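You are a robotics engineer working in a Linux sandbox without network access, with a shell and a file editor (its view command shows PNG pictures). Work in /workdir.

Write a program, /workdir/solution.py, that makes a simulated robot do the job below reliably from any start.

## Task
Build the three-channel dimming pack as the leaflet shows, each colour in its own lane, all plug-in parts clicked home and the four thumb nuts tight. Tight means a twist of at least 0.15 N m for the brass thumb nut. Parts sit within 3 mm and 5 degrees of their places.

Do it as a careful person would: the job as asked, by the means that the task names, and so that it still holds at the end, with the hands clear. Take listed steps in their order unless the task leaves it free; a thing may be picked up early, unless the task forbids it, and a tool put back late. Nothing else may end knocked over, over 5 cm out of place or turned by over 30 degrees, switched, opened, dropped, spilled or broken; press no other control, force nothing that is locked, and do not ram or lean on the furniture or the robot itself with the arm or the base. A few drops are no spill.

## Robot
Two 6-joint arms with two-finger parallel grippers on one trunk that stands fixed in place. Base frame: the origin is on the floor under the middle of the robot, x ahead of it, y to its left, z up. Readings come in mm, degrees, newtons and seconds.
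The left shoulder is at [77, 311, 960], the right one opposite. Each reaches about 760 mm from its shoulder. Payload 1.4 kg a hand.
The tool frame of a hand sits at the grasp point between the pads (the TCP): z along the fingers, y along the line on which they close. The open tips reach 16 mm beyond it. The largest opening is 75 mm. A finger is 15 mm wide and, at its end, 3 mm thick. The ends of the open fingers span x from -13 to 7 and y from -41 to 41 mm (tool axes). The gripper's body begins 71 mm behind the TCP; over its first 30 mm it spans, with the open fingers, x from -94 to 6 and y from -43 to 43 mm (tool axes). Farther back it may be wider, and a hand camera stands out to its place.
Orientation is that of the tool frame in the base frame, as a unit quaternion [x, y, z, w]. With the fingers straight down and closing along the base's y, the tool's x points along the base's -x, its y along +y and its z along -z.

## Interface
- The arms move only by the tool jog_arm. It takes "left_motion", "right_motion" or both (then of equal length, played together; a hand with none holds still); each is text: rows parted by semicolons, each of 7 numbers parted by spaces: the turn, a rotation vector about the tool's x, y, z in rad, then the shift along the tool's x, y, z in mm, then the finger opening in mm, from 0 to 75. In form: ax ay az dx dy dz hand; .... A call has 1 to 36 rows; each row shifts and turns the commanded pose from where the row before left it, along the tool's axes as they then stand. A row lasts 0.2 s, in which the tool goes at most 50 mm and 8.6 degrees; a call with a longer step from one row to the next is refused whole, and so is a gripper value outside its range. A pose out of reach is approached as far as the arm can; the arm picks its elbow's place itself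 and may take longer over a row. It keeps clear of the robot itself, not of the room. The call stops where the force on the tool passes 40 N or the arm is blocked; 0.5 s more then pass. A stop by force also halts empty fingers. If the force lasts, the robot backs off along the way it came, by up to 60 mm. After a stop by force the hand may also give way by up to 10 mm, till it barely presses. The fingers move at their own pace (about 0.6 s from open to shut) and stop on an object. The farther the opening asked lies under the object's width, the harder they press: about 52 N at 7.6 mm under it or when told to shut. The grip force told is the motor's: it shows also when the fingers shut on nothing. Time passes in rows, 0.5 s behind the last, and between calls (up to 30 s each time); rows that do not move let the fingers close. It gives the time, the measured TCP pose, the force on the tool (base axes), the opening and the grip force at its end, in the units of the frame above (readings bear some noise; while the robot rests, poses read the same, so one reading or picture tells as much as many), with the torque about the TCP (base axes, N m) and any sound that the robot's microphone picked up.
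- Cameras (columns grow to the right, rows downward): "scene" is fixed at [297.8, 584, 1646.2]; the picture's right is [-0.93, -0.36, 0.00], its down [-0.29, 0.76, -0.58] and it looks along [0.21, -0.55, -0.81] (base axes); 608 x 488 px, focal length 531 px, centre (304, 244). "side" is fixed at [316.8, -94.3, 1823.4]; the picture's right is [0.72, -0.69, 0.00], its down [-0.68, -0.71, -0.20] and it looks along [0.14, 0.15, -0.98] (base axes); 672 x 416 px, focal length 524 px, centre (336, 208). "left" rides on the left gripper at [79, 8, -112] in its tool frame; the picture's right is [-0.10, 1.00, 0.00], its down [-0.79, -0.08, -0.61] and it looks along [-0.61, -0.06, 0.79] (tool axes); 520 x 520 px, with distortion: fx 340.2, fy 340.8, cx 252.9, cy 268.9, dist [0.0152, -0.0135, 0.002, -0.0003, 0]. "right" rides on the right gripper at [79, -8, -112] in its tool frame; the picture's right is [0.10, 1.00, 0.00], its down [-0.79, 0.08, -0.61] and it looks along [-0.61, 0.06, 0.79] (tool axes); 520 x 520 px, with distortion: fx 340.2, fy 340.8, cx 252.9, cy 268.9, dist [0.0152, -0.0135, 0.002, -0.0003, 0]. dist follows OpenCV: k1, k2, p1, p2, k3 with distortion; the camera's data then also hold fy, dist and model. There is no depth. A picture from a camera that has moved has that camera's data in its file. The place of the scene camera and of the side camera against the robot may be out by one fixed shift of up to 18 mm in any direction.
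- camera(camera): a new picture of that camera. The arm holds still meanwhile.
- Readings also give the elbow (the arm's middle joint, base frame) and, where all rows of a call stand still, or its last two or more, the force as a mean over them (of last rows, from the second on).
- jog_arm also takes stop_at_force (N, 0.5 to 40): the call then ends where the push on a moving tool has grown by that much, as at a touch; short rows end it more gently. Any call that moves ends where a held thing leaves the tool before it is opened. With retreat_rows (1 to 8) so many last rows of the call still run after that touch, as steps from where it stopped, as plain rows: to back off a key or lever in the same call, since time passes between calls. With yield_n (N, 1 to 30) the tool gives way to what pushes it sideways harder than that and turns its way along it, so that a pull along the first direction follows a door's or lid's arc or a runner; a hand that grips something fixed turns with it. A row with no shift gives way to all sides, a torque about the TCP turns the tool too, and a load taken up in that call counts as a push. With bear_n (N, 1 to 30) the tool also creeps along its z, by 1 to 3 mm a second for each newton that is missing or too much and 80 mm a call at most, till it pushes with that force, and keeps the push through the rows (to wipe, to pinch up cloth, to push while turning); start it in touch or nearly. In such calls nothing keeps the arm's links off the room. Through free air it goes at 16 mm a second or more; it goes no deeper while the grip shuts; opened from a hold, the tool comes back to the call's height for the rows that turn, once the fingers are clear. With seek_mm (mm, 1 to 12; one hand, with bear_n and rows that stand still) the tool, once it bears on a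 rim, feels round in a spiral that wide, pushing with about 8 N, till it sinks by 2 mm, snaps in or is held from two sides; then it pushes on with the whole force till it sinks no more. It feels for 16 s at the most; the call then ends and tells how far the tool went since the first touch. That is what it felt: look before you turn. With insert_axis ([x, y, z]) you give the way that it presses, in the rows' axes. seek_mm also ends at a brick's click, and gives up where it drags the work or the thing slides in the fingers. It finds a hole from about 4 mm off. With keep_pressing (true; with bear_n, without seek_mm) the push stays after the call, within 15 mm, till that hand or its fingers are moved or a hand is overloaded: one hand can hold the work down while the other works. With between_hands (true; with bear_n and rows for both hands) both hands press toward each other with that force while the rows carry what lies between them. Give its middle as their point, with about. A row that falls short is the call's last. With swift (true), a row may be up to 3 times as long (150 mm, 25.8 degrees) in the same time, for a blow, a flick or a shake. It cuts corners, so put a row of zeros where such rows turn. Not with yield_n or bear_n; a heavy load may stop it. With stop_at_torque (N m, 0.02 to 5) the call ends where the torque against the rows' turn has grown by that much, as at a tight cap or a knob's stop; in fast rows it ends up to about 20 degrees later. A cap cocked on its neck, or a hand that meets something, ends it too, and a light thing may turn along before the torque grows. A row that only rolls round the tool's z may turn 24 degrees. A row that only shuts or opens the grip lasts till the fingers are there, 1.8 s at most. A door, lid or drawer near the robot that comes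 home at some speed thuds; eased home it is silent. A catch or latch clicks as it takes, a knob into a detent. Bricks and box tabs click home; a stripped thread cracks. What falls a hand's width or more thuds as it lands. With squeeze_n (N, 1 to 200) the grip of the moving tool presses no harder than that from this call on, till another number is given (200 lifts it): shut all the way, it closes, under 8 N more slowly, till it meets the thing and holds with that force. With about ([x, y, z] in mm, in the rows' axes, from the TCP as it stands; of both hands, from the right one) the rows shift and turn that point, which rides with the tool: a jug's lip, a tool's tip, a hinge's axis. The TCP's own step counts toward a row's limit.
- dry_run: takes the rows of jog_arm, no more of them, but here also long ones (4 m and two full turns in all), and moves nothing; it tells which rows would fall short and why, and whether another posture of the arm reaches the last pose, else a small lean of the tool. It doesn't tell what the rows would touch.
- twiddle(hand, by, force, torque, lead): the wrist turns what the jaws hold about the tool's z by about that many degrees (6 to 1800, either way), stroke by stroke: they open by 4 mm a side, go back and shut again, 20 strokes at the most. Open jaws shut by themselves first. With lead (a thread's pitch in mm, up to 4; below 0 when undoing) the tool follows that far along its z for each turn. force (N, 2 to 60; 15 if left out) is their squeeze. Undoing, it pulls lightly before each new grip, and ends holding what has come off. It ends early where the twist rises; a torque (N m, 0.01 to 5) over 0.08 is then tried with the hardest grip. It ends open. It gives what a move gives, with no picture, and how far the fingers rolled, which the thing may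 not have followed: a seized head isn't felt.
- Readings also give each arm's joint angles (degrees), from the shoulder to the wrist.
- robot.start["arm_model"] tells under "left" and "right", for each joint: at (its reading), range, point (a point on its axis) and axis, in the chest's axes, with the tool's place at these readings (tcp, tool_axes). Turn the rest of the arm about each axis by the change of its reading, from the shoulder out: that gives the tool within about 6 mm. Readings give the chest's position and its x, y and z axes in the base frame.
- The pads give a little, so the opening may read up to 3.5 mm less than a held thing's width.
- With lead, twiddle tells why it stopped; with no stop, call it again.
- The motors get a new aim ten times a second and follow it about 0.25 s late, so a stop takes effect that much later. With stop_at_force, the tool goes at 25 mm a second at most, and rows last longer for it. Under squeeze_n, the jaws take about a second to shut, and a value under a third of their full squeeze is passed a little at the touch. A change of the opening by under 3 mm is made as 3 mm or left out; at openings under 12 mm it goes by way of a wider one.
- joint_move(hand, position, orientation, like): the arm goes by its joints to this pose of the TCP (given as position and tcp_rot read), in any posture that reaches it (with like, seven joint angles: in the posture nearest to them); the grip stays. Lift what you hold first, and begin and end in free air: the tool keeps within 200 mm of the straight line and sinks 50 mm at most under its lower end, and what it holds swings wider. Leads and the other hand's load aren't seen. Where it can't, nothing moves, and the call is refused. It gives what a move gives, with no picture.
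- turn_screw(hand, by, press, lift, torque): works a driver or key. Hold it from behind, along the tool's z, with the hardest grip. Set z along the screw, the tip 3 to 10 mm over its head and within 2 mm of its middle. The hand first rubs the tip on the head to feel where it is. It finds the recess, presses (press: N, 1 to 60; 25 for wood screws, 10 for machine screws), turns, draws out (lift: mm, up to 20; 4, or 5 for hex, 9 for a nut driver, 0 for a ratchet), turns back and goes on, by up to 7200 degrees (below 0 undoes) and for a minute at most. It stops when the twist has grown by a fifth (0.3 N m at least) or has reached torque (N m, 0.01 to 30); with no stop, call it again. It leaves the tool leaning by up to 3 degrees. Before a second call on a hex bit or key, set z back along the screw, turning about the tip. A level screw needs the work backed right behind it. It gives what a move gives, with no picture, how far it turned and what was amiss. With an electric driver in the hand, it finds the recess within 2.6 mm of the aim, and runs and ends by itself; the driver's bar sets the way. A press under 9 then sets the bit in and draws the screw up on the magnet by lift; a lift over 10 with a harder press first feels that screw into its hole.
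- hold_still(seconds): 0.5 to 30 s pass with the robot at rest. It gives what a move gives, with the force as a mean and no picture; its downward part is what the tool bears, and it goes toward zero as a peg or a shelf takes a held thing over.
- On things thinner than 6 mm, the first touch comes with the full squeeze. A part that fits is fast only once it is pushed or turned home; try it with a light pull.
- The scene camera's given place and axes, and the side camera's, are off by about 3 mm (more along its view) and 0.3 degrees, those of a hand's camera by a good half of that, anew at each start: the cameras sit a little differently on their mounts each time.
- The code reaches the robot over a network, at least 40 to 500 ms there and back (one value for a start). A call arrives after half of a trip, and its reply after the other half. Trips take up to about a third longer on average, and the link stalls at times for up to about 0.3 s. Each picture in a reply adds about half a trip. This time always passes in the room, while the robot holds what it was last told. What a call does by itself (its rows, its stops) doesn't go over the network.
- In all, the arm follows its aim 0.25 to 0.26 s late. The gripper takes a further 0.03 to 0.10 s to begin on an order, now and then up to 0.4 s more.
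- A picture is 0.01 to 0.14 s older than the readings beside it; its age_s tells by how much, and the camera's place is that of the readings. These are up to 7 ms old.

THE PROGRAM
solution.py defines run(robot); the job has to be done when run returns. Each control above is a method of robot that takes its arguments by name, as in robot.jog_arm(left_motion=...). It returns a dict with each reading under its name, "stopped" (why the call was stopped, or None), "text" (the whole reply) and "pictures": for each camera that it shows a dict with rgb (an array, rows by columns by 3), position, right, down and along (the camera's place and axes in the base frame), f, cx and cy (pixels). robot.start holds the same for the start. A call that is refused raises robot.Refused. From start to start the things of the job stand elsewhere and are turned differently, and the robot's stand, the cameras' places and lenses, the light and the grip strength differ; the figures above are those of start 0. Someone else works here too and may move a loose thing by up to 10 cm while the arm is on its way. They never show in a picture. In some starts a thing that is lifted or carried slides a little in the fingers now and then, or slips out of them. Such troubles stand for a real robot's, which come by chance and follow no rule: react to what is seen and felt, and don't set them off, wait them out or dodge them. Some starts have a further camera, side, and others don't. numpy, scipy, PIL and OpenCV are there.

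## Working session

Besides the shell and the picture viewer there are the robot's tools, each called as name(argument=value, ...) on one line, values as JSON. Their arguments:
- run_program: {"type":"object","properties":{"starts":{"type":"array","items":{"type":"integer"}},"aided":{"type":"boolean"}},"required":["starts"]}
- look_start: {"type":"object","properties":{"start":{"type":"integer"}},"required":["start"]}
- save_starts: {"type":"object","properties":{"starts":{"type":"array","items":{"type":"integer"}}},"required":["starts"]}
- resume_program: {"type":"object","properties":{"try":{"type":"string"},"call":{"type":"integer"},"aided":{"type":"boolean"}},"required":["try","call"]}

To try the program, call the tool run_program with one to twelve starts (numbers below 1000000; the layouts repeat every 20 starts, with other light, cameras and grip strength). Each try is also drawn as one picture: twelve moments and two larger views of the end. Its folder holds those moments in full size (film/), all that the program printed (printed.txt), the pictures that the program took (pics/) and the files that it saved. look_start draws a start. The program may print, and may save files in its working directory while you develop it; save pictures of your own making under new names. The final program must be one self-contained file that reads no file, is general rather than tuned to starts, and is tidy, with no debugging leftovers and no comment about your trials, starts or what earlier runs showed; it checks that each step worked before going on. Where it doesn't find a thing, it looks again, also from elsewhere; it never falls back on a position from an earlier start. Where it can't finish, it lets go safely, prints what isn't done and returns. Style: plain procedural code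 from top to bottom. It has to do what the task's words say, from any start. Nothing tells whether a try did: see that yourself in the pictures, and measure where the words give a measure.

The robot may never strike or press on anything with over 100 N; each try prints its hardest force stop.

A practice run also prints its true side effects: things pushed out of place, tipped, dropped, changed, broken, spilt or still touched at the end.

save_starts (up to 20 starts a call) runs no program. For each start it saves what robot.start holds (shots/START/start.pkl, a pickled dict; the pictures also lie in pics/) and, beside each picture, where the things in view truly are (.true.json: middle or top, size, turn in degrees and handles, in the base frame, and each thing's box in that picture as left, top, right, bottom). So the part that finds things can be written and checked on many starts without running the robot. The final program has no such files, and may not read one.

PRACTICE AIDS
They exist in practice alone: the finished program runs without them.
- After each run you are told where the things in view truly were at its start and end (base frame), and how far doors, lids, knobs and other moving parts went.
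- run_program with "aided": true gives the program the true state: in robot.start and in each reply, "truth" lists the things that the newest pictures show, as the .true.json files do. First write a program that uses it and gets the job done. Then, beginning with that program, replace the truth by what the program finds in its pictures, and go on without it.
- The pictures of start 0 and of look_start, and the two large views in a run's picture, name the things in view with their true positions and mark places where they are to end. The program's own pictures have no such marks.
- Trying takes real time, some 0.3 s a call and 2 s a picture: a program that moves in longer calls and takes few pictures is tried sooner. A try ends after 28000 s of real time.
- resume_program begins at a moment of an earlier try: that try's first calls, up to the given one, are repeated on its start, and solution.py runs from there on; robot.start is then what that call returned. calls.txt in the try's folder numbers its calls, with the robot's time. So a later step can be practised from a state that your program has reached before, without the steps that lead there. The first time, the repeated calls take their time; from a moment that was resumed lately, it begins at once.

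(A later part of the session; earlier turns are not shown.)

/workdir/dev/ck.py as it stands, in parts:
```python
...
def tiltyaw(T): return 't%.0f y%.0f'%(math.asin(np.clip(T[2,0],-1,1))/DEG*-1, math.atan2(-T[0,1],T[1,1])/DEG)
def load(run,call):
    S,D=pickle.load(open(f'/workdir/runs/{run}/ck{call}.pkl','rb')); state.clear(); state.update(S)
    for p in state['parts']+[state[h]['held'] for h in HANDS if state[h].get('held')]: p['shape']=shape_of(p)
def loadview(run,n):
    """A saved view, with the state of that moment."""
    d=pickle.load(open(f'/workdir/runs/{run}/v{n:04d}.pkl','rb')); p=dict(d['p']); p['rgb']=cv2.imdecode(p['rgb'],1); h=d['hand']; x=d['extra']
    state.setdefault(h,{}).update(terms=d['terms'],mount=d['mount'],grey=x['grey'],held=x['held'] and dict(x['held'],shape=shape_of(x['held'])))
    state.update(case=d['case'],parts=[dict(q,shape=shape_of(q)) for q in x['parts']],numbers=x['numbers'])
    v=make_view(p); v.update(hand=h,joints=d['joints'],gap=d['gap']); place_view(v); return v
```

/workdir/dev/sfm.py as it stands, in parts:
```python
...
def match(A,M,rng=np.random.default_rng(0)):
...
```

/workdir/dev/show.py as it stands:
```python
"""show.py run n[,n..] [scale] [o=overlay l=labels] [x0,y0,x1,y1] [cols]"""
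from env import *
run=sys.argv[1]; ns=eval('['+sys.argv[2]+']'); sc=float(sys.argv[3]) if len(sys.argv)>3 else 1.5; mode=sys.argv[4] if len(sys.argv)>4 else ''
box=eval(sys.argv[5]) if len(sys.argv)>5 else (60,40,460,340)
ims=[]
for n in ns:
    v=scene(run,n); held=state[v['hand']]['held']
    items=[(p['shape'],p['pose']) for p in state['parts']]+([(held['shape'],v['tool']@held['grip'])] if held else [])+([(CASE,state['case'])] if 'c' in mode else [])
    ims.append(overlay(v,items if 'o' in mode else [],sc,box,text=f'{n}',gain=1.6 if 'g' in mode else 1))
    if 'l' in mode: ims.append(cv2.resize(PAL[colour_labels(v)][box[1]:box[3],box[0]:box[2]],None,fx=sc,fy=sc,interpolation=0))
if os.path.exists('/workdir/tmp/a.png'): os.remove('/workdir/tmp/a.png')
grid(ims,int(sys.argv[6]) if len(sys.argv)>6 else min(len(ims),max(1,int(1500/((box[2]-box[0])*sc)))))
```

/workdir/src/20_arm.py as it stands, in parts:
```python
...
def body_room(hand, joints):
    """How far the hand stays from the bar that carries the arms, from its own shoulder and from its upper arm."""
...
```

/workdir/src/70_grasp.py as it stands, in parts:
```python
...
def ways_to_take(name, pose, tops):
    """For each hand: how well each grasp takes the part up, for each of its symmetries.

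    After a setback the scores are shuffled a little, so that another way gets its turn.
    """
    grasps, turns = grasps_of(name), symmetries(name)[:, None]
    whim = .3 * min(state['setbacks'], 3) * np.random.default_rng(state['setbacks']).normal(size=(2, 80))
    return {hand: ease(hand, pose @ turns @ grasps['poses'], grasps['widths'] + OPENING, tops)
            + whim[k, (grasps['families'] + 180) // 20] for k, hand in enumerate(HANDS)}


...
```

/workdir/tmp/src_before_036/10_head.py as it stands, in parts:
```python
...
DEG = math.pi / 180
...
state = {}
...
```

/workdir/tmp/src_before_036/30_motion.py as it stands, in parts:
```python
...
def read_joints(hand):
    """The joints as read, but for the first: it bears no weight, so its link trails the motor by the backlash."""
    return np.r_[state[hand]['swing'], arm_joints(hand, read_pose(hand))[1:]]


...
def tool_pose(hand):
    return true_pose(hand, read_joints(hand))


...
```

```bash
cd /workdir; grep -h -A1 "NUT LANDED" runs/036*/log.txt | grep LANDED | cut -c1-100 | head -70;  grep -h "nut turns 0\.[0-9]" runs/036*/log.txt | wc -l; grep -h "nut turns 0\.[0-9].*False" runs/036*/log.txt | wc -l
```

```text
[1128 c795 v233]   NUT LANDED [-0.69 -0.3   6.02 -0.06  0.02  0.04] stroke 14
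[1313 c878 v247]   NUT LANDED [ 0.3  -1.07  6.13 -1.32 -0.27 -0.28] stroke 31
[1495 c963 v261]   NUT LANDED [ 0.66  1.3   6.84  0.18  0.26 -0.19] stroke 31
[1732 c1083 v282]   NUT LANDED [ 1.36  0.44  7.15 12.76 -5.37  0.08] stroke 31
[1326 c819 v264]   NUT LANDED [-0.33 -0.24  5.14 -0.43  1.37  0.09] stroke 31
[1628 c965 v307]   NUT LANDED [-0.41 -0.16  5.45 -0.37 -0.29 -0.23] stroke 22
[2169 c1255 v392]   NUT LANDED [-0.5   0.31  5.59 -0.01  0.06 -0.42] stroke 31
[2389 c1356 v411]   NUT LANDED [-0.56  0.72  3.35  0.57 -0.09  0.12] stroke 31
[1086 c764 v225]   NUT LANDED [ 1.24 -1.6   6.44 -0.14 -0.27 -0.26] stroke 31
[1092 c767 v226]   NUT LANDED [-0.32 -3.45  9.1  -0.44  0.19 -1.45] stroke 31
[1097 c770 v227]   NUT LANDED [ 0.91  0.71  5.54 -0.36  0.62 -0.81] stroke 31
[1270 c845 v240]   NUT LANDED [ 0.42  0.77  4.22  0.48 -0.65  0.27] stroke 31
[1440 c918 v253]   NUT LANDED [ 1.11  0.91  4.81  0.01 -0.32 -0.3 ] stroke 31
[1667 c1031 v273]   NUT LANDED [5.77 2.89 1.33 0.64 1.16 0.46] stroke 31
[1673 c1034 v274]   NUT LANDED [-9.48 -2.05  0.63  0.45 -0.4  -0.11] stroke 31
[1678 c1037 v275]   NUT LANDED [ 0.97  2.29  2.45  0.17 -0.86 -0.1 ] stroke 31
[1683 c1040 v276]   NUT LANDED [ 0.91  1.69  3.28  1.25 -0.33  0.64] stroke 31
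[1689 c1043 v277]   NUT LANDED [ 0.95  1.91  3.07  0.92 -0.46  0.27] stroke 31
[1694 c1046 v278]   NUT LANDED [ 0.92  2.12  3.04  1.2  -0.99  0.06] stroke 31
[1759 c1088 v288]   NUT LANDED [ 0.19  0.75  5.54 -0.31  0.33 -0.17] stroke 31
[1263 c729 v231]   NUT LANDED [ 1.19 -0.18  3.01 -0.13  0.7  -0.19] stroke 31
[1498 c835 v251]   NUT LANDED [ 0.2   1.09  2.28  0.84 -0.76 -0.24] stroke 31
[1688 c911 v264]   NUT LANDED [ 0.21 -0.04  3.16  0.   -0.39 -0.19] stroke 31
[1916 c1011 v284]   NUT LANDED [-0.5   0.35  1.05  0.02 -0.17 -0.06] stroke 31
[2056 c1096 v319]   NUT LANDED [-0.26  0.05  4.32 -0.55  0.44 -0.38] stroke 31
[1702 c1198 v381]   NUT LANDED [ 1.06  0.41  5.58 -0.17  0.04 -0.44] stroke 31
[1931 c1318 v406]   NUT LANDED [-1.06 -0.68  3.42 -0.16  0.   -0.32] stroke 31
[2051 c1407 v441]   NUT LANDED [ 1.36  1.65  3.18  1.25 -1.11 -0.02] stroke 31
[2056 c1410 v442]   NUT LANDED [-0.78  0.07  3.95  0.03  0.18  0.08] stroke 31
[1742 c1035 v333]   NUT LANDED [ 0.07  2.07  4.75 -1.39  0.64 -0.05] stroke 17
[1748 c1038 v334]   NUT LANDED [-0.1   1.91  3.88 -0.83  0.61  0.27] stroke 17
[1755 c1041 v335]   NUT LANDED [ 2.23 -1.05  4.56 -0.39 -0.14 -0.46] stroke 17
[1761 c1044 v336]   NUT LANDED [-0.29  1.82  4.14 -1.28  0.47  0.42] stroke 17
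[1767 c1047 v337]   NUT LANDED [-0.73 -0.91  4.89 -0.74  0.15 -0.03] stroke 17
[1928 c1142 v374]   NUT LANDED [-1.39  0.1   7.06  1.35 -1.54 -0.01] stroke 31
[2125 c1226 v388]   NUT LANDED [-0.62  0.51  5.13  0.38 -0.15  0.29] stroke 31
[2420 c1366 v414]   NUT LANDED [ 0.06  0.55  4.34  0.48  1.12 -0.56] stroke 31
[2730 c1518 v454]   NUT LANDED [-0.21 -0.47  2.48 -0.54  0.86 -0.4 ] stroke 31
[2881 c1608 v489]   NUT LANDED [-0.57  0.26 -3.19  0.64 -0.03 -0.13] stroke 31
[1115 c699 v226]   NUT LANDED [ 1.6   0.06  4.88 -0.41 -0.33 -0.05] stroke 31
[1246 c784 v261]   NUT LANDED [ 0.55 -1.74  4.54 -0.05 -0.07 -0.56] stroke 31
[1252 c787 v262]   NUT LANDED [ 0.94 -1.19  4.37 -0.14 -0.28 -0.52] stroke 31
[1438 c864 v276]   NUT LANDED [ 0.99 -0.71  2.22  0.09 -0.23 -0.14] stroke 31
[1642 c957 v293]   NUT LANDED [-0.2   0.24 -0.11  0.04 -0.11  0.16] stroke 31
[1772 c1039 v325]   NUT LANDED [-0.49  0.25 -0.76 -0.23  0.26  0.12] stroke 31
[1964 c1147 v367]   NUT LANDED [-1.59 -0.9   2.81 -7.24  2.58 -0.26] stroke 31
[1970 c1150 v368]   NUT LANDED [-0.39  0.64 -1.47 -1.07  0.32 -0.05] stroke 31
[2454 c1416 v433]   NUT LANDED [ 1.65  0.13  0.81  0.32  1.69 -0.18] stroke 31
[1528 c1080 v343]   NUT LANDED [-0.33 -0.11  4.78 -0.07 -0.07 -0.16] stroke 31
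[1742 c1184 v364]   NUT LANDED [ 1.07 -0.19  4.39 -0.14  0.15  0.04] stroke 16
[2055 c1392 v437]   NUT LANDED [-1.2   0.29  3.67 -0.29 -0.06 -0.1 ] stroke 13
[2231 c1466 v451]   NUT LANDED [ 0.5  -1.08  7.98 -0.4   0.44 -0.41] stroke 31
[2597 c1669 v503]   NUT LANDED [-0.65 -0.66  2.82 -0.12  0.36  0.22] stroke 31
[2733 c1759 v538]   NUT LANDED [ 1.06  0.79  5.43 -3.13  6.94 -0.18] stroke 31
[898 c655 v204]   NUT LANDED [ 1.94  0.35  2.39  0.32 -0.66 -0.38] stroke 31
[903 c658 v205]   NUT LANDED [ 2.76  0.6   3.43 -0.05  0.84 -0.73] stroke 31
[908 c661 v206]   NUT LANDED [-2.37 -1.61  4.06 -0.1   0.77 -0.49] stroke 31
[914 c664 v207]   NUT LANDED [-1.1  -1.48  3.89 -0.5   0.9  -0.4 ] stroke 31
[919 c667 v208]   NUT LANDED [-0.67  0.2   3.68 -0.22  0.66 -0.31] stroke 31
[1036 c752 v240]   NUT LANDED [-0.84  0.44  1.11 -0.22  0.15  0.04] stroke 31
[1162 c807 v256]   NUT LANDED [-0.05  0.07  4.77 -0.19  0.14 -0.15] stroke 31
[1335 c883 v269]   NUT LANDED [ 0.1   0.67  1.65  0.02 -0.1   0.11] stroke 31
[1616 c1042 v316]   NUT LANDED [ 0.94 -0.67  2.76 -0.01 -1.42 -0.15] stroke 31
[1868 c1175 v347]   NUT LANDED [-0.55 -0.86  5.72 -0.36  0.37 -0.05] stroke 31
45
10
```

```bash
cd /workdir; grep -n -B8 -A6 "c1487" runs/036_start49/log.txt | cut -c1-260 | head -30; sed -n '1480,1492p' runs/036_start49/calls.txt | cut -c1-400; cd dev; python3 show.py 036_start49 470,471,472,473 1.5 o "60,20,460,340" 2
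```

```text
623-[2064 c1414 v443]   nut turns 0.42 False
624-[2064 c1414 v443] TROUBLE the nut is not on its stud
625-[2064 c1414 v443] CK 1414 trouble
626-[2070 c1420 v444]     case match 0.82 n 545 [0.31 0.45 1.02 0.05 0.06 0.12]
627-[2140 c1472 v469]   found yellow nut [ 60.4 -97.4  38.2] tilt 35 score 0.50 lead 0.41 marks 0.80 sunk -36.71
628-[2150 c1478 v472]   examined yellow nut [ 58.7 -97.5  38.7] tilt 36 score 0.43 lead 0.51 marks 0.70 sunk -37.25 3 views
629-[2150 c1478 v472] plan yellow nut [ 58.7 -97.5  38.7] tilt 36 score 0.43 lead 0.51 marks 0.70 sunk -37.25 ('right', 24.0, '0.2', 't-16 y48', 't20 y11', True)
630-[2153 c1480 v473]     refit nut [0.45 0.44] match 0.78 n 62 col 1.00 [-0.46  0.8   1.83 -0.26  1.03  1.48]
631:[2160 c1487 v473]   !! jog_arm stopped in row 4 (right hand): the force on the tool passed its limit at 56 N (the readings are from after the stop); the commanded pose is now the measured one []
632:[2161 c1487 v473] TROUBLE the right arm was stopped: stopped in row 4 (right hand): the force on the tool passed its limit at 56 N (the readings are from after the stop); the commanded pose is now the measured one
633:[2161 c1487 v473] CK 1487 trouble
634-[2166 c1491 v473] TROUBLE the right arm fell short of its goal
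635-[2166 c1491 v473] CK 1491 trouble
636-[2172 c1498 v474]     case match 0.80 n 620 [ 1.14  1.37  1.17  0.28 -0.2   0.05]
637-[2242 c1550 v499]   found yellow nut [ 59.2 -98.9  38.8] tilt 35 score 0.44 lead 0.36 marks 0.93 sunk -37.35
638-[2252 c1556 v502]   examined yellow nut [ 57.2 -99.8  39.1] tilt 36 score 0.36 lead 0.34 marks 0.69 sunk -37.60 3 views
639-[2252 c1556 v502] plan yellow nut [ 57.2 -99.8  39.1] tilt 36 score 0.36 lead 0.34 marks 0.69 sunk -37.60 ('right', 24.0, '-0.1', 't-16 y47', 't20 y11', True)
1480 2152.8 s camera
1481 2154.1 s jog_arm
1482 2155.1 s jog_arm
1483 2156.2 s jog_arm
1484 2157.3 s jog_arm
1485 2158.4 s jog_arm
1486 2159.8 s jog_arm
1487 2161.4 s jog_arm
1488 2162.1 s jog_arm
1489 2163.1 s jog_arm
1490 2164.3 s jog_arm
1491 2166.2 s jog_arm
1492 2167.0 s jog_arm
```

View /workdir/tmp/a.png

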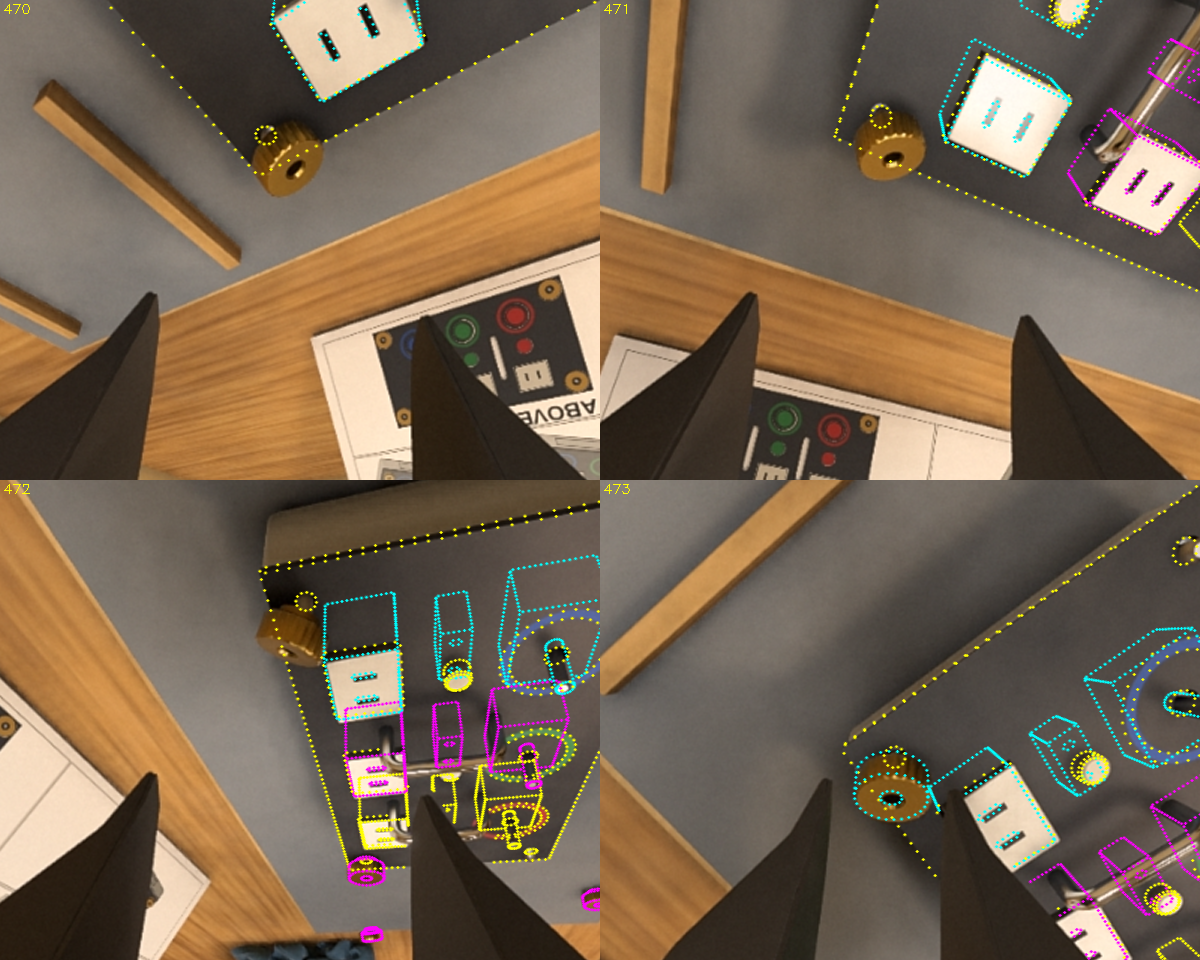

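```bash
cd /workdir/dev; cat > t41.py <<'EOF'
from ck import *
for c,n in ((1487,473),(1564,503),(1641,533)):
    load('036_start49',c); r=state['reply']
    print(r['text'][:700].replace('\n',' | '))
    print('aim',state['right']['aim']/DEG,'droop',state['right']['droop']/DEG,'setbacks',state['setbacks'])
    J=read_joints('right'); print('now',J/DEG,body_room('right',J),tool_pose('right')[:3,3],tiltyaw(tool_pose('right')))
    v=loadview('036_start49',n); print('view',v['joints']/DEG,body_room('right',v['joints']),v['tool'][:3,3],tiltyaw(v['tool']),state['case'][:3,3])
EOF
python3 t41.py; sed -n '1,12p' ../runs/036_start49/printed.txt | cut -c1-300
```

```text
clock: 2161.4 | left_position: [275.7, 411.4, 1009.8] | left_tcp_rot: [-0.196, 0.98, -0.013, -0.012] | left_wrist_force: [0.5, -0.3, 0.2] | left_torque: [0.03, -0.05, 0.05] | left_finger_gap: 74.9 | left_grasp_force: 0.0 | left_joint angles: [-27.1, 4.9, 0.0, 93.0, 83.8, 89.0, -4.6] | left_elbow: [97.9, 320.0, 1223.0] | right_position: [537.2, -163.4, 767.7] | right_tcp_rot: [-0.401, 0.913, -0.077, -0.005] | right_wrist_force: [-18.8, -8.1, 7.8] | right_torque: [1.24, -2.22, 0.12] | right_finger_gap: 33.6 | right_grasp_force: 1.4 | right_joint angles: [21.1, 84.0, 0.0, 16.2, 79.9, 98.9, -26.2] | right_elbow: [324.0, -198.0, 987.1] | right joints allow a turn about the tool's z of: [10.0, -90.0] | chest position: [-0.4, 0.2, 96
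aim [ 21.28  84.74 -61.    -9.32  -8.85  26.26] droop [ 0.03 -0.7   0.84  2.   -0.07 -0.5 ] setbacks 2
now [ 21.28  84.74 -75.24  -9.32  -8.85  26.26] 112.48761360940614 [ 538.41 -167.5   765.38] t-6 y52
view [ 21.02  64.09 -46.13  -6.18  -7.71  22.19] 99.71479141479514 [ 468.77 -189.2   833.58] t-16 y48 [408.61 -91.7  761.  ]
clock: 2262.0 | left_position: [273.1, 410.5, 1010.7] | left_tcp_rot: [-0.195, 0.981, -0.011, -0.01] | left_wrist_force: [0.0, 0.2, -0.3] | left_torque: [0.02, -0.02, -0.03] | left_finger_gap: 74.9 | left_grasp_force: 0.0 | left_joint angles: [-27.1, 4.2, 0.0, 93.6, 83.8, 89.1, -4.6] | left_elbow: [95.0, 317.9, 1223.2] | right_position: [538.8, -168.0, 768.5] | right_tcp_rot: [-0.397, 0.915, -0.072, -0.005] | right_wrist_force: [-9.9, -1.8, 9.6] | right_torque: [0.82, -1.43, -0.11] | right_finger_gap: 33.6 | right_grasp_force: 0.2 | right_joint angles: [20.5, 84.2, 0.0, 15.4, 80.4, 98.3, -26.5] | right_elbow: [324.8, -200.9, 985.9] | right joints allow a turn about the tool's z of: [140.0, -90.0] | chest position: [-0.2, 0.2, 
aim [ 20.55  84.61 -61.    -9.23  -8.28  26.48] droop [ 0.07  0.1   0.12  2.   -0.1  -0.  ] setbacks 4
now [ 20.55  84.61 -75.24  -9.23  -8.28  26.48] 112.71817578964593 [ 539.65 -172.1   766.17] t-6 y52
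view [ 21.39  63.76 -45.69  -6.18  -8.8   19.62] 96.62203034726681 [ 466.82 -188.51  835.41] t-16 y46 [409.85 -90.19 761.  ]
clock: 2364.2 | left_position: [272.2, 408.6, 1010.5] | left_tcp_rot: [-0.196, 0.98, -0.01, -0.01] | left_wrist_force: [-0.6, 0.0, -0.2] | left_torque: [-0.01, 0.01, 0.01] | left_finger_gap: 74.9 | left_grasp_force: 0.0 | left_joint angles: [-26.9, 3.8, 0.0, 94.0, 83.7, 89.2, -4.2] | left_elbow: [94.0, 317.0, 1222.9] | right_position: [527.0, -160.1, 760.6] | right_tcp_rot: [-0.175, 0.972, -0.153, 0.021] | right_wrist_force: [-2.3, 0.6, 8.3] | right_torque: [0.96, -1.83, -0.08] | right_finger_gap: 33.3 | right_grasp_force: 0.2 | right_joint angles: [22.5, 86.1, 0.0, 14.4, 81.0, 107.8, 2.3] | right_elbow: [322.0, -192.1, 977.8] | right joints allow a turn about the tool's z of: [110.0, -130.0] | chest position: [-0.2, 0.3, 960.
aim [ 22.39  83.99 -61.   -11.27 -17.72  -2.25] droop [ 0.06  0.57 -1.41  2.    0.01 -0.  ] setbacks 6
now [ 22.39  83.99 -71.31 -11.27 -17.72  -2.25] 102.09165985119876 [ 527.37 -166.6   759.32] t-5 y26
view [ 22.4   62.79 -43.91  -8.62 -18.02  -8.74] 97.61306546022311 [ 467.27 -186.01  836.35] t-12 y22 [405.26 -93.36 761.  ]
Setback: the outlet is no longer there
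Setback: the left arm was stopped: stopped in row 6 (left hand): the held thing left the tool; the commanded pose is now the measured one
Setback: the fingers missed the dimmer
Setback: the right arm was stopped: stopped in row 4 (right hand): the held thing left the tool; the commanded pose is now the measured one
Setback: the fingers missed the dimmer
Setback: the left arm fell short of its goal
Setback: the nut is not on its stud
Setback: the nut is not on its stud
Setback: the right arm was stopped: stopped in row 4 (right hand): the force on the tool passed its limit at 56 N (the readings are from after the stop); the commanded pose is now the measured one
Setback: the right arm fell short of its goal
Setback: the right arm was stopped: stopped in row 4 (right hand): the force on the tool passed its limit at 56 N (the readings are from after the stop); the commanded pose is now the measured one
Setback: the right arm fell short of its goal
```

```bash
cd /workdir/dev; cat > t42.py <<'EOF'
from ck import *
S=pickle.load(open(glob.glob('/workdir/shots/*/start.pkl')[0],'rb'))
m=S['arm_model']['right']
print({k:v for k,v in m.items() if k!='joints'} if isinstance(m,dict) else '')
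for j in (m['joints'] if isinstance(m,dict) else m): print(j)
J=[]
for f in glob.glob('/workdir/runs/036*/v*.pkl'):
    d=pickle.load(open(f,'rb'))
    if d['hand']: J.append(d['joints']/DEG)
J=np.array(J); print(len(J)); print(np.percentile(J,[0,.1,1,5,50,95,99,99.9,100],axis=0))
EOF
python3 t42.py; grep -h "fell short" ../runs/03[3-6]*/log.txt | cut -c1-100; grep -l "fell short" ../runs/03[3-6]*/log.txt
```

```text
{'at': [12.2, 8.28, 0.0, 91.05, 81.48, 89.69, 12.18], 'range': [[-148.0, 173.0], [-88.0, 118.0], [0.0, 0.0], [2.0, 175.0], [-88.0, 88.0], [2.0, 178.0], [-118.0, 118.0]], 'point': [[60.0, -300.0, -40.9], [79.5, -295.7, 0.0], [79.5, -295.7, 0.0], [116.7, -287.7, 261.2], [362.5, -234.6, 280.7], [400.1, -226.5, 206.2], [361.0, -234.7, 171.4]], 'axis': [[0.0, 0.0, 1.0], [-0.2113, 0.9774, 0.0], [0.0, 0.0, 0.0], [-0.2113, 0.9774, 0.0], [-0.2113, 0.9774, 0.0], [-0.9773, -0.2113, 0.0142], [-0.015, 0.0023, -0.9999]], 'slides': [False, False, False, False, False, False, False], 'tcp': [315.0, -234.5, 41.1], 'tool_axes': [[-0.9999, -0.0002, 0.015], [-0.0002, 1.0, 0.0023], [-0.015, 0.0023, -0.9999]]}
[334 c193 v66] TROUBLE the right arm fell short of its goal
[340 c197 v66] TROUBLE the right arm fell short of its goal
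[359 c211 v68] TROUBLE the right arm fell short of its goal
[365 c215 v68] TROUBLE the right arm fell short of its goal
[436 c254 v76] TROUBLE the right arm fell short of its goal
[442 c258 v76] TROUBLE the right arm fell short of its goal
[946 c667 v195] TROUBLE the right arm fell short of its goal
[1499 c1050 v341] TROUBLE the left arm fell short of its goal
[2166 c1491 v473] TROUBLE the right arm fell short of its goal
[2267 c1568 v503] TROUBLE the right arm fell short of its goal
../runs/033_start22/log.txt
../runs/036_start45/log.txt
../runs/036_start49/log.txtTraceback (most recent call last):
  File "/workdir/dev/t42.py", line 5, in <module>
    for j in (m['joints'] if isinstance(m,dict) else m): print(j)
              ~^^^^^^^^^^
KeyError: 'joints'
```

```bash
cd /workdir/dev; sed -i '/for j in (m/d' t42.py; python3 t42.py | tail -11; grep -B7 -A2 "fell short" ../runs/036_start45/log.txt | cut -c1-220;  grep -m1 -B7 -A2 "fell short" ../runs/036_start49/log.txt | cut -c1-220; cat > t43.py <<'EOF'
from ck import *
for run,c,h in (('036_start45',667,'right'),('036_start49',1050,'left'),('033_start22',193,'right'),('033_start22',211,'right'),('033_start22',254,'right')):
    load(run,c); r=state['reply']
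    print(run,c,'aim',state[h]['aim']/DEG,'droop',state[h]['droop']/DEG,'now',read_joints(h)/DEG,tool_pose(h)[:3,3],tiltyaw(tool_pose(h)))
    print([l for l in r['text'].split('\n') if not re.match('(left|right)_|chest|clock',l)])
EOF
python3 t43.py
```

```text
{'at': [12.2, 8.28, 0.0, 91.05, 81.48, 89.69, 12.18], 'range': [[-148.0, 173.0], [-88.0, 118.0], [0.0, 0.0], [2.0, 175.0], [-88.0, 88.0], [2.0, 178.0], [-118.0, 118.0]], 'point': [[60.0, -300.0, -40.9], [79.5, -295.7, 0.0], [79.5, -295.7, 0.0], [116.7, -287.7, 261.2], [362.5, -234.6, 280.7], [400.1, -226.5, 206.2], [361.0, -234.7, 171.4]], 'axis': [[0.0, 0.0, 1.0], [-0.2113, 0.9774, 0.0], [0.0, 0.0, 0.0], [-0.2113, 0.9774, 0.0], [-0.2113, 0.9774, 0.0], [-0.9773, -0.2113, 0.0142], [-0.015, 0.0023, -0.9999]], 'slides': [False, False, False, False, False, False, False], 'tcp': [315.0, -234.5, 41.1], 'tool_axes': [[-0.9999, -0.0002, 0.015], [-0.0002, 1.0, 0.0023], [-0.015, 0.0023, -0.9999]]}
4725
[[ -69.8   -34.89  -59.6  -143.52  -62.18 -111.89]
 [ -69.76  -29.43  -54.04 -136.07  -55.26 -110.88]
 [ -60.54  -20.    -51.18  -94.76  -34.77 -100.58]
 [ -49.99   -9.04  -44.35  -61.72  -23.23  -62.41]
 [  -7.93   37.25   -6.12  -33.6    -0.49    2.24]
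 [  47.98   62.32   45.91  -13.54   21.49   78.02]
 [  61.     66.76   56.86   -9.31   30.56  108.45]
 [  66.44   71.86   67.35   -7.64   54.1   111.54]
 [  70.41   73.23   71.28   -6.18   56.99  111.75]]
[922 c648 v193]     refit dimmer [-0.07 -0.06] match 0.45 n 118 col 1.00 [ 4.09 -1.62  1.32 -1.72  0.27 -1.32]
[926 c651 v193]     creep [-0.85  0.23 -0.58  0.16  0.18  0.07]
[929 c654 v193]     creep [-0.16 -0.4  -0.49  0.06  0.16  0.18]
[930 c655 v193]     shut 35.1 for 36.0 54.5
[932 c657 v194]     refit dimmer [-0.55 -0.55 -0.7   0.24] match 0.81 n 72 col 1.00 [-0.17 -0.41  4.57  1.1  -0.18  0.01]
[936 c659 v195]     refit dimmer [0.26 0.25 0.19 0.19] match 0.74 n 72 col 1.00 [ 0.06 -0.09 -1.87  0.02 -0.17 -0.03]
[942 c665 v195]     creep [-0.95 -2.18 -3.99 -0.06  0.18 -0.16]
[946 c667 v195] TROUBLE the right arm fell short of its goal
[946 c667 v195] CK 667 trouble
[955 c674 v196]     case match 0.81 n 754 [ 0.63 -1.87  0.57  0.16  0.05 -0.23]
[1414 c993 v316] TROUBLE the fingers missed the dimmer
[1414 c993 v316] CK 993 trouble
[1423 c1000 v317]     case match 0.80 n 721 [ 0.89 -2.14  0.05  0.2   0.02 -0.14]
[1481 c1043 v338]   found blue dimmer [-207.5  394.1   -5.7] tilt 90 score 0.54 lead 0.36 marks 0.00 sunk -0.07
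[1490 c1049 v341]   examined blue dimmer [-209.2  394.    -5.3] tilt 90 score 0.60 lead 0.22 marks 0.62 sunk -0.26 3 views
[1490 c1049 v341] plan blue dimmer [-209.2  394.    -5.3] tilt 90 score 0.60 lead 0.22 marks 0.62 sunk -0.26 None
[1490 c1049 v341] aside ('left', np.float64(36.0), '1.5', 't-22 y-73', 't-22 y-100', array([-170.  ,  322.  ,    5.25]))
[1499 c1050 v341] TROUBLE the left arm fell short of its goal
[1499 c1050 v341] CK 1050 trouble
[1510 c1058 v342]     case match 0.81 n 698 [-0.19  0.16  0.26  0.19  0.03  0.17]
036_start45 667 aim [ 61.95  52.19  -5.91 -57.56 -35.57  99.55] droop [-0.25  0.39 -0.    0.51  0.72  0.16] now [ 61.95  52.19  -5.91 -57.56 -35.57  99.55] [409.7   63.94 803.85] t-35 y160
["right joints allow a turn about the tool's z of: [220.0, -10.0]", 'stops so far: 1, the hardest at 40 N']
036_start49 1050 aim [-27.16  11.86  51.86 -46.34  15.02 -41.96] droop [-1.15 -0.87 -0.69  0.97 -0.22  1.25] now [-27.16  11.86  51.86 -46.34  15.02 -41.96] [212.74 298.85 817.27] t-22 y-74
["left hand out of reach, approached as far as the arm can: row 25 (row 25: the arm would meet the robot's body; short by 9.0 mm and 0.0 degrees)", "left joints allow a turn about the tool's z of: [20.0, -180.0]"]
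033_start22 193 aim [ 25.03  33.02  13.35 -66.08  -5.32 -25.63] droop [ 0.13 -0.14  0.44 -0.33  0.04  0.02] now [ 25.03  33.02  13.35 -66.08  -5.32 -25.63] [ 429.53 -126.35  802.74] t17 y-4
["right joints allow a turn about the tool's z of: [90.0, -150.0]"]
033_start22 211 aim [ 25.9   33.67  13.23 -63.62  -5.57 -29.38] droop [ 0.06 -0.14  0.18 -0.19 -0.05  0.15] now [ 25.9   33.67  13.23 -63.62  -5.57 -29.38] [ 417.22 -123.4   797.98] t14 y-7
["right joints allow a turn about the tool's z of: [90.0, -150.0]"]
033_start22 254 aim [ 26.49  34.89  12.24 -60.77  -5.34 -32.22] droop [-0.11 -0.   -0.01 -0.01 -0.04 -0.03] now [ 26.49  34.89  12.24 -60.77  -5.34 -32.22] [ 407.37 -120.9   793.34] t12 y-9
["right joints allow a turn about the tool's z of: [80.0, -160.0]"]
```

```bash
cd /workdir; awk '/DONE fit_part plate/{f=1} f' runs/036_start53/log.txt | grep -v "creep\|line_up\|case match\|twist\|  end \|drag \|stops so far" | cut -c1-190 | awk -F'v' '{split($2,a,"]"); if (a[1]+0>=293) print}' | grep -v "refit nut \[[^]]* [^]]* [^]]* " | head -90
```

```text
[1642 c957 v293]   NUT LANDED [-0.2   0.24 -0.11  0.04 -0.11  0.16] stroke 31
[1651 c961 v294]     refit nut [-0.71 -0.71] match 0.21 n 61 col 0.10 [-1.54  0.24 -3.16 -0.4  -1.91  0.03]
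[1651 c961 v294]   nut turns 0.42 False
[1651 c961 v294] TROUBLE the nut is not on its stud
[1651 c961 v294] CK 961 trouble
[1724 c1010 v316]   found yellow nut [-53.5 143.9  -1.6] tilt 3 score 0.57 lead 0.03 marks 0.98 sunk 4.34
[1735 c1016 v319]   examined yellow nut [-52.5 144.7  -1.9] tilt 1 score 0.71 lead 0.11 marks 0.95 sunk 3.29 3 views
[1735 c1016 v319] plan yellow nut [-52.5 144.7  -1.9] tilt 1 score 0.71 lead 0.11 marks 0.95 sunk 3.29 ('right', 24.0, '1.6', 't-3 y138', 't-4 y0', True)
[1745 c1019 v320]     refit nut [0.16 0.16] match 0.58 n 61 col 0.92 [ 1.21  1.11 -2.45 -0.88 -0.39  0.57]
[1754 c1027 v320]     shut 22.6 for 24.0 53.5
[1772 c1039 v325]   NUT LANDED [-0.49  0.25 -0.76 -0.23  0.26  0.12] stroke 31
[1781 c1043 v326]     refit nut [-0.19 -0.18] match 0.44 n 62 col 0.94 [-1.41 -1.63 -3.64 -1.14  1.77 -0.19]
[1781 c1043 v326]   nut turns 0.42 [-1.41 -1.63  2.05]
[1806 c1050 v327]     refit nut [-0.5  -0.13] match 0.42 n 62 col 0.94 [-0.07 -0.78 -4.   -0.39  0.93 -0.19]
[1806 c1050 v327]   nut turns 1.67 [-0.07 -0.78  0.43]
[1831 c1057 v328]     refit nut [-0.49 -0.31] match 0.35 n 62 col 0.94 [-1.33 -3.19  0.94 -0.48  1.06 -0.19]
[1831 c1057 v328]   nut turns 2.92 False
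[1831 c1057 v328] TROUBLE the nut is not on its stud
[1831 c1057 v328] CK 1057 trouble
[1917 c1115 v354]   found yellow nut [-52.2 105.8  33.6] tilt 14 score 0.52 lead 0.23 marks 0.87 sunk -33.12
[1937 c1129 v361]   examined yellow nut [-52.3 103.4  36.2] tilt 0 score 0.49 lead 0.05 marks 0.98 sunk -37.12 7 views
[1937 c1129 v361] plan yellow nut [-52.3 103.4  36.2] tilt 0 score 0.49 lead 0.05 marks 0.98 sunk -37.12 ('right', 24.0, '1.8', 't-4 y155', 't-4 y0', True)
[1941 c1131 v362]     refit nut [0.38 0.34] match 0.66 n 48 col 0.82 [-0.29  0.86 -1.12 -1.07 -1.19 -2.52]
[1946 c1135 v362]     shut 22.9 for 24.0 54.1
[1964 c1147 v367]   NUT LANDED [-1.59 -0.9   2.81 -7.24  2.58 -0.26] stroke 31
[1970 c1150 v368]   NUT LANDED [-0.39  0.64 -1.47 -1.07  0.32 -0.05] stroke 31
[1979 c1154 v369]     refit nut [-0.42 -0.03] match 0.52 n 62 col 0.98 [-1.23 -0.4  -6.47 -2.26  1.52 -0.29]
[1979 c1154 v369]   nut turns 0.42 [-1.23 -0.4  -0.78]
[2004 c1161 v370]     refit nut [-0.27 -0.26] match 0.42 n 62 col 0.95 [-1.22 -2.09 -0.75 -0.87  2.24 -0.34]
[2004 c1161 v370]   nut turns 1.67 [-1.22 -2.09  3.68]
[2030 c1168 v371]     refit nut [-0.25 -0.15] match 0.43 n 61 col 0.96 [-0.05 -1.09 -2.07 -0.95 -0.25  0.03]
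[2030 c1168 v371]   nut turns 2.92 [-0.05 -1.09  1.12]
[2054 c1175 v372]     refit nut [0.09 0.09] match 0.52 n 62 col 0.97 [ 0.14  0.67 -4.28 -1.89  0.93 -0.25]
[2054 c1175 v372]   nut turns 4.17 [ 0.14  0.67 -2.34]
[2079 c1182 v373]     refit nut [0.07 0.05] match 0.52 n 62 col 0.98 [ 0.11  1.03 -3.62 -2.21  1.02  0.09]
[2079 c1182 v373]   nut turns 5.42 [ 0.11  1.03 -2.93]
[2101 c1193 v374]     refit nut [0.14 0.12] match 0.52 n 62 col 0.98 [ 0.21  0.68 -2.73 -1.65  1.02 -0.3 ]
[2101 c1193 v374]   nut turns 6.14 [ 0.21  0.68 -2.73]
[2123 c1206 v375]     refit nut [0.13 0.15] match 0.47 n 47 col 0.96 [ 0.06  2.59 -5.41 -0.85  1.74 -0.28]
[2123 c1206 v375]   nut turns 6.64 [ 0.06  2.59 -5.41]
[2144 c1219 v376]     refit nut [0.12 0.12] match 0.50 n 62 col 0.96 [ 0.08  1.01 -3.06 -1.89  1.94  0.16]
[2144 c1219 v376]   nut turns 7.14 [ 0.08  1.01 -3.06]
[2164 c1232 v377]     refit nut [0.14 0.13] match 0.48 n 62 col 1.00 [-0.05  1.28 -3.33 -0.94  2.44  0.05]
[2164 c1232 v377]   nut turns 7.64 [-0.05  1.28 -3.33]
[2185 c1245 v378]     refit nut [-0.06 -0.06] match 0.49 n 62 col 0.94 [-1.29 -0.21 -0.78 -2.36  2.02  0.01]
[2185 c1245 v378]   nut turns 8.14 [-1.29 -0.21 -0.78]
[2207 c1258 v379]   nut turns 8.64 [-0.06  1.42 -3.6 ]
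[2228 c1271 v380]     refit nut [-0.18 -0.19] match 0.34 n 62 col 0.93 [-1.23  0.77 -2.24 -1.89  1.45 -0.45]
[2228 c1271 v380]   nut turns 9.14 False
[2228 c1271 v380] TROUBLE the nut is not on its stud
[2228 c1271 v380] CK 1271 trouble
[2314 c1329 v406]   found yellow nut [-53.  105.8  35.3] tilt 15 score 0.53 lead 0.27 marks 0.95 sunk -34.83
[2336 c1343 v413]   examined yellow nut [-53.3 103.8  36.1] tilt 180 score 0.39 lead 0.03 marks 0.98 sunk -41.02 7 views
[2336 c1343 v413] plan yellow nut [-53.3 103.8  36.1] tilt 180 score 0.39 lead 0.03 marks 0.98 sunk -41.02 ('left', 24.0, '1.9', 't-40 y62', 't50 y-120', False)
[2346 c1346 v414]     refit nut [0.39 0.39] match 0.74 n 79 col 0.14 [ 0.22  1.63  1.26 -1.76  0.63  0.06]
[2353 c1351 v414]     shut 22.9 for 24.0 54.1
[2373 c1364 v419]   examined yellow nut [-67.  178.8   2.3] tilt 90 score 0.47 lead 0.52 marks 0.71 sunk 0.08 3 views
[2373 c1364 v419] plan yellow nut [-67.  178.8   2.3] tilt 90 score 0.47 lead 0.52 marks 0.71 sunk 0.08 ('right', 24.0, '2.4', 't54 y59', 't-30 y120', False)
[2381 c1367 v420]     refit nut [0.41 0.41] match 0.74 n 52 col 0.85 [ 0.83  0.86  1.18 -0.21  0.12  0.98]
[2390 c1374 v420]     shut 22.1 for 24.0 53.8
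[2420 c1392 v425]   examined yellow nut [-65.4 162.8  -1.2] tilt 1 score 0.78 lead 0.33 marks 0.95 sunk 0.47 3 views
[2420 c1392 v425] plan yellow nut [-65.4 162.8  -1.2] tilt 1 score 0.78 lead 0.33 marks 0.95 sunk 0.47 ('left', 24.0, '2.3', 't-4 y-16', 't-4 y-72', True)
[2424 c1394 v426]     refit nut [0.33 0.35] match 0.64 n 62 col 1.00 [ 0.16 -0.62 -4.91 -0.21 -0.2   0.63]
[2431 c1400 v426]     shut 22.9 for 24.0 54.5
[2454 c1416 v433]   NUT LANDED [ 1.65  0.13  0.81  0.32  1.69 -0.18] stroke 31
[2463 c1420 v434]     refit nut [0.21 0.22] match 0.58 n 61 col 1.00 [ 0.36  1.24 -1.79 -2.29  0.49  0.12]
[2463 c1420 v434]   nut turns 0.42 [0.36 1.24 3.9 ]
[2489 c1427 v435]     refit nut [0.09 0.08] match 0.54 n 62 col 0.99 [ 0.06  1.35 -1.19  0.2  -2.19 -0.27]
[2489 c1427 v435]   nut turns 1.67 [0.06 1.35 3.24]
[2514 c1434 v436]     refit nut [0.22 0.2 ] match 0.59 n 62 col 1.00 [-0.03  1.14 -1.05 -1.22  0.71 -0.09]
[2514 c1434 v436]   nut turns 2.92 [-0.03  1.14  2.13]
[2540 c1441 v437]     refit nut [0.14 0.11] match 0.52 n 62 col 1.00 [ 0.48  1.36 -1.72 -0.68 -2.42 -0.34]
[2540 c1441 v437]   nut turns 4.17 [0.48 1.36 0.22]
[2565 c1448 v438]     refit nut [0.14 0.13] match 0.48 n 62 col 0.99 [ 0.13  1.1  -1.3  -0.64 -0.69 -0.25]
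[2565 c1448 v438]   nut turns 5.42 [ 0.13  1.1  -0.62]
[2595 c1465 v438] CK 1465 DONE fit_part nut yellow rss 272 cpu 94
[2605 c1471 v441]   examined yellow nut [-199.5  256.2   -2.9] tilt 2 score 0.82 lead 0.30 marks 0.95 sunk -8.79 3 views
[2605 c1471 v441] plan yellow nut [-199.5  256.2   -2.9] tilt 2 score 0.82 lead 0.30 marks 0.95 sunk -8.79 ('right', 24.0, '0.8', 't-2 y-9', 't-4 y0', True)
[2613 c1474 v442]     refit nut [-0.97 -0.94] match 0.02 n 61 col 0.00 [-0.21 -1.15  0.34  0.02 -0.77  0.28]
[2613 c1474 v442] TROUBLE the nut is no longer there
[2613 c1474 v442] CK 1474 trouble
[2686 c1523 v464]   found yellow nut [-198.   256.9   -3.1] tilt 1 score 0.59 lead 0.33 marks 0.97 sunk -8.85
[2698 c1529 v467]   examined yellow nut [-198.1  255.8   -3.4] tilt 1 score 0.80 lead 0.32 marks 0.95 sunk -8.57 3 views
[2698 c1529 v467] plan yellow nut [-198.1  255.8   -3.4] tilt 1 score 0.80 lead 0.32 marks 0.95 sunk -8.57 ('right', 24.0, '1.0', 't-4 y-7', 't-4 y1', True)
[2706 c1532 v468]     refit nut [-0.95 -0.98] match 0.02 n 61 col 0.00 [ 3.46 -0.06 -1.41 -1.46  0.74 -0.07]
[2706 c1532 v468] TROUBLE the nut is no longer there
[2706 c1532 v468] CK 1532 trouble
[2778 c1581 v490]   found yellow nut [-198.8  257.3   -3.3] tilt 3 score 0.53 lead 0.29 marks 0.97 sunk -8.32
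[2790 c1587 v493]   examined yellow nut [-199.3  255.9   -3.2] tilt 3 score 0.83 lead 0.30 marks 0.95 sunk -8.44 3 views
[2790 c1587 v493] plan yellow nut [-199.3  255.9   -3.2] tilt 3 score 0.83 lead 0.30 marks 0.95 sunk -8.44 ('right', 24.0, '1.3', 't-3 y26', 't-4 y1', True)
```

```bash
cd /workdir/dev; python3 show.py 036_start53 441,442,468,494 1.1 o "0,0,520,520" 2
```

```text
(no output)
```

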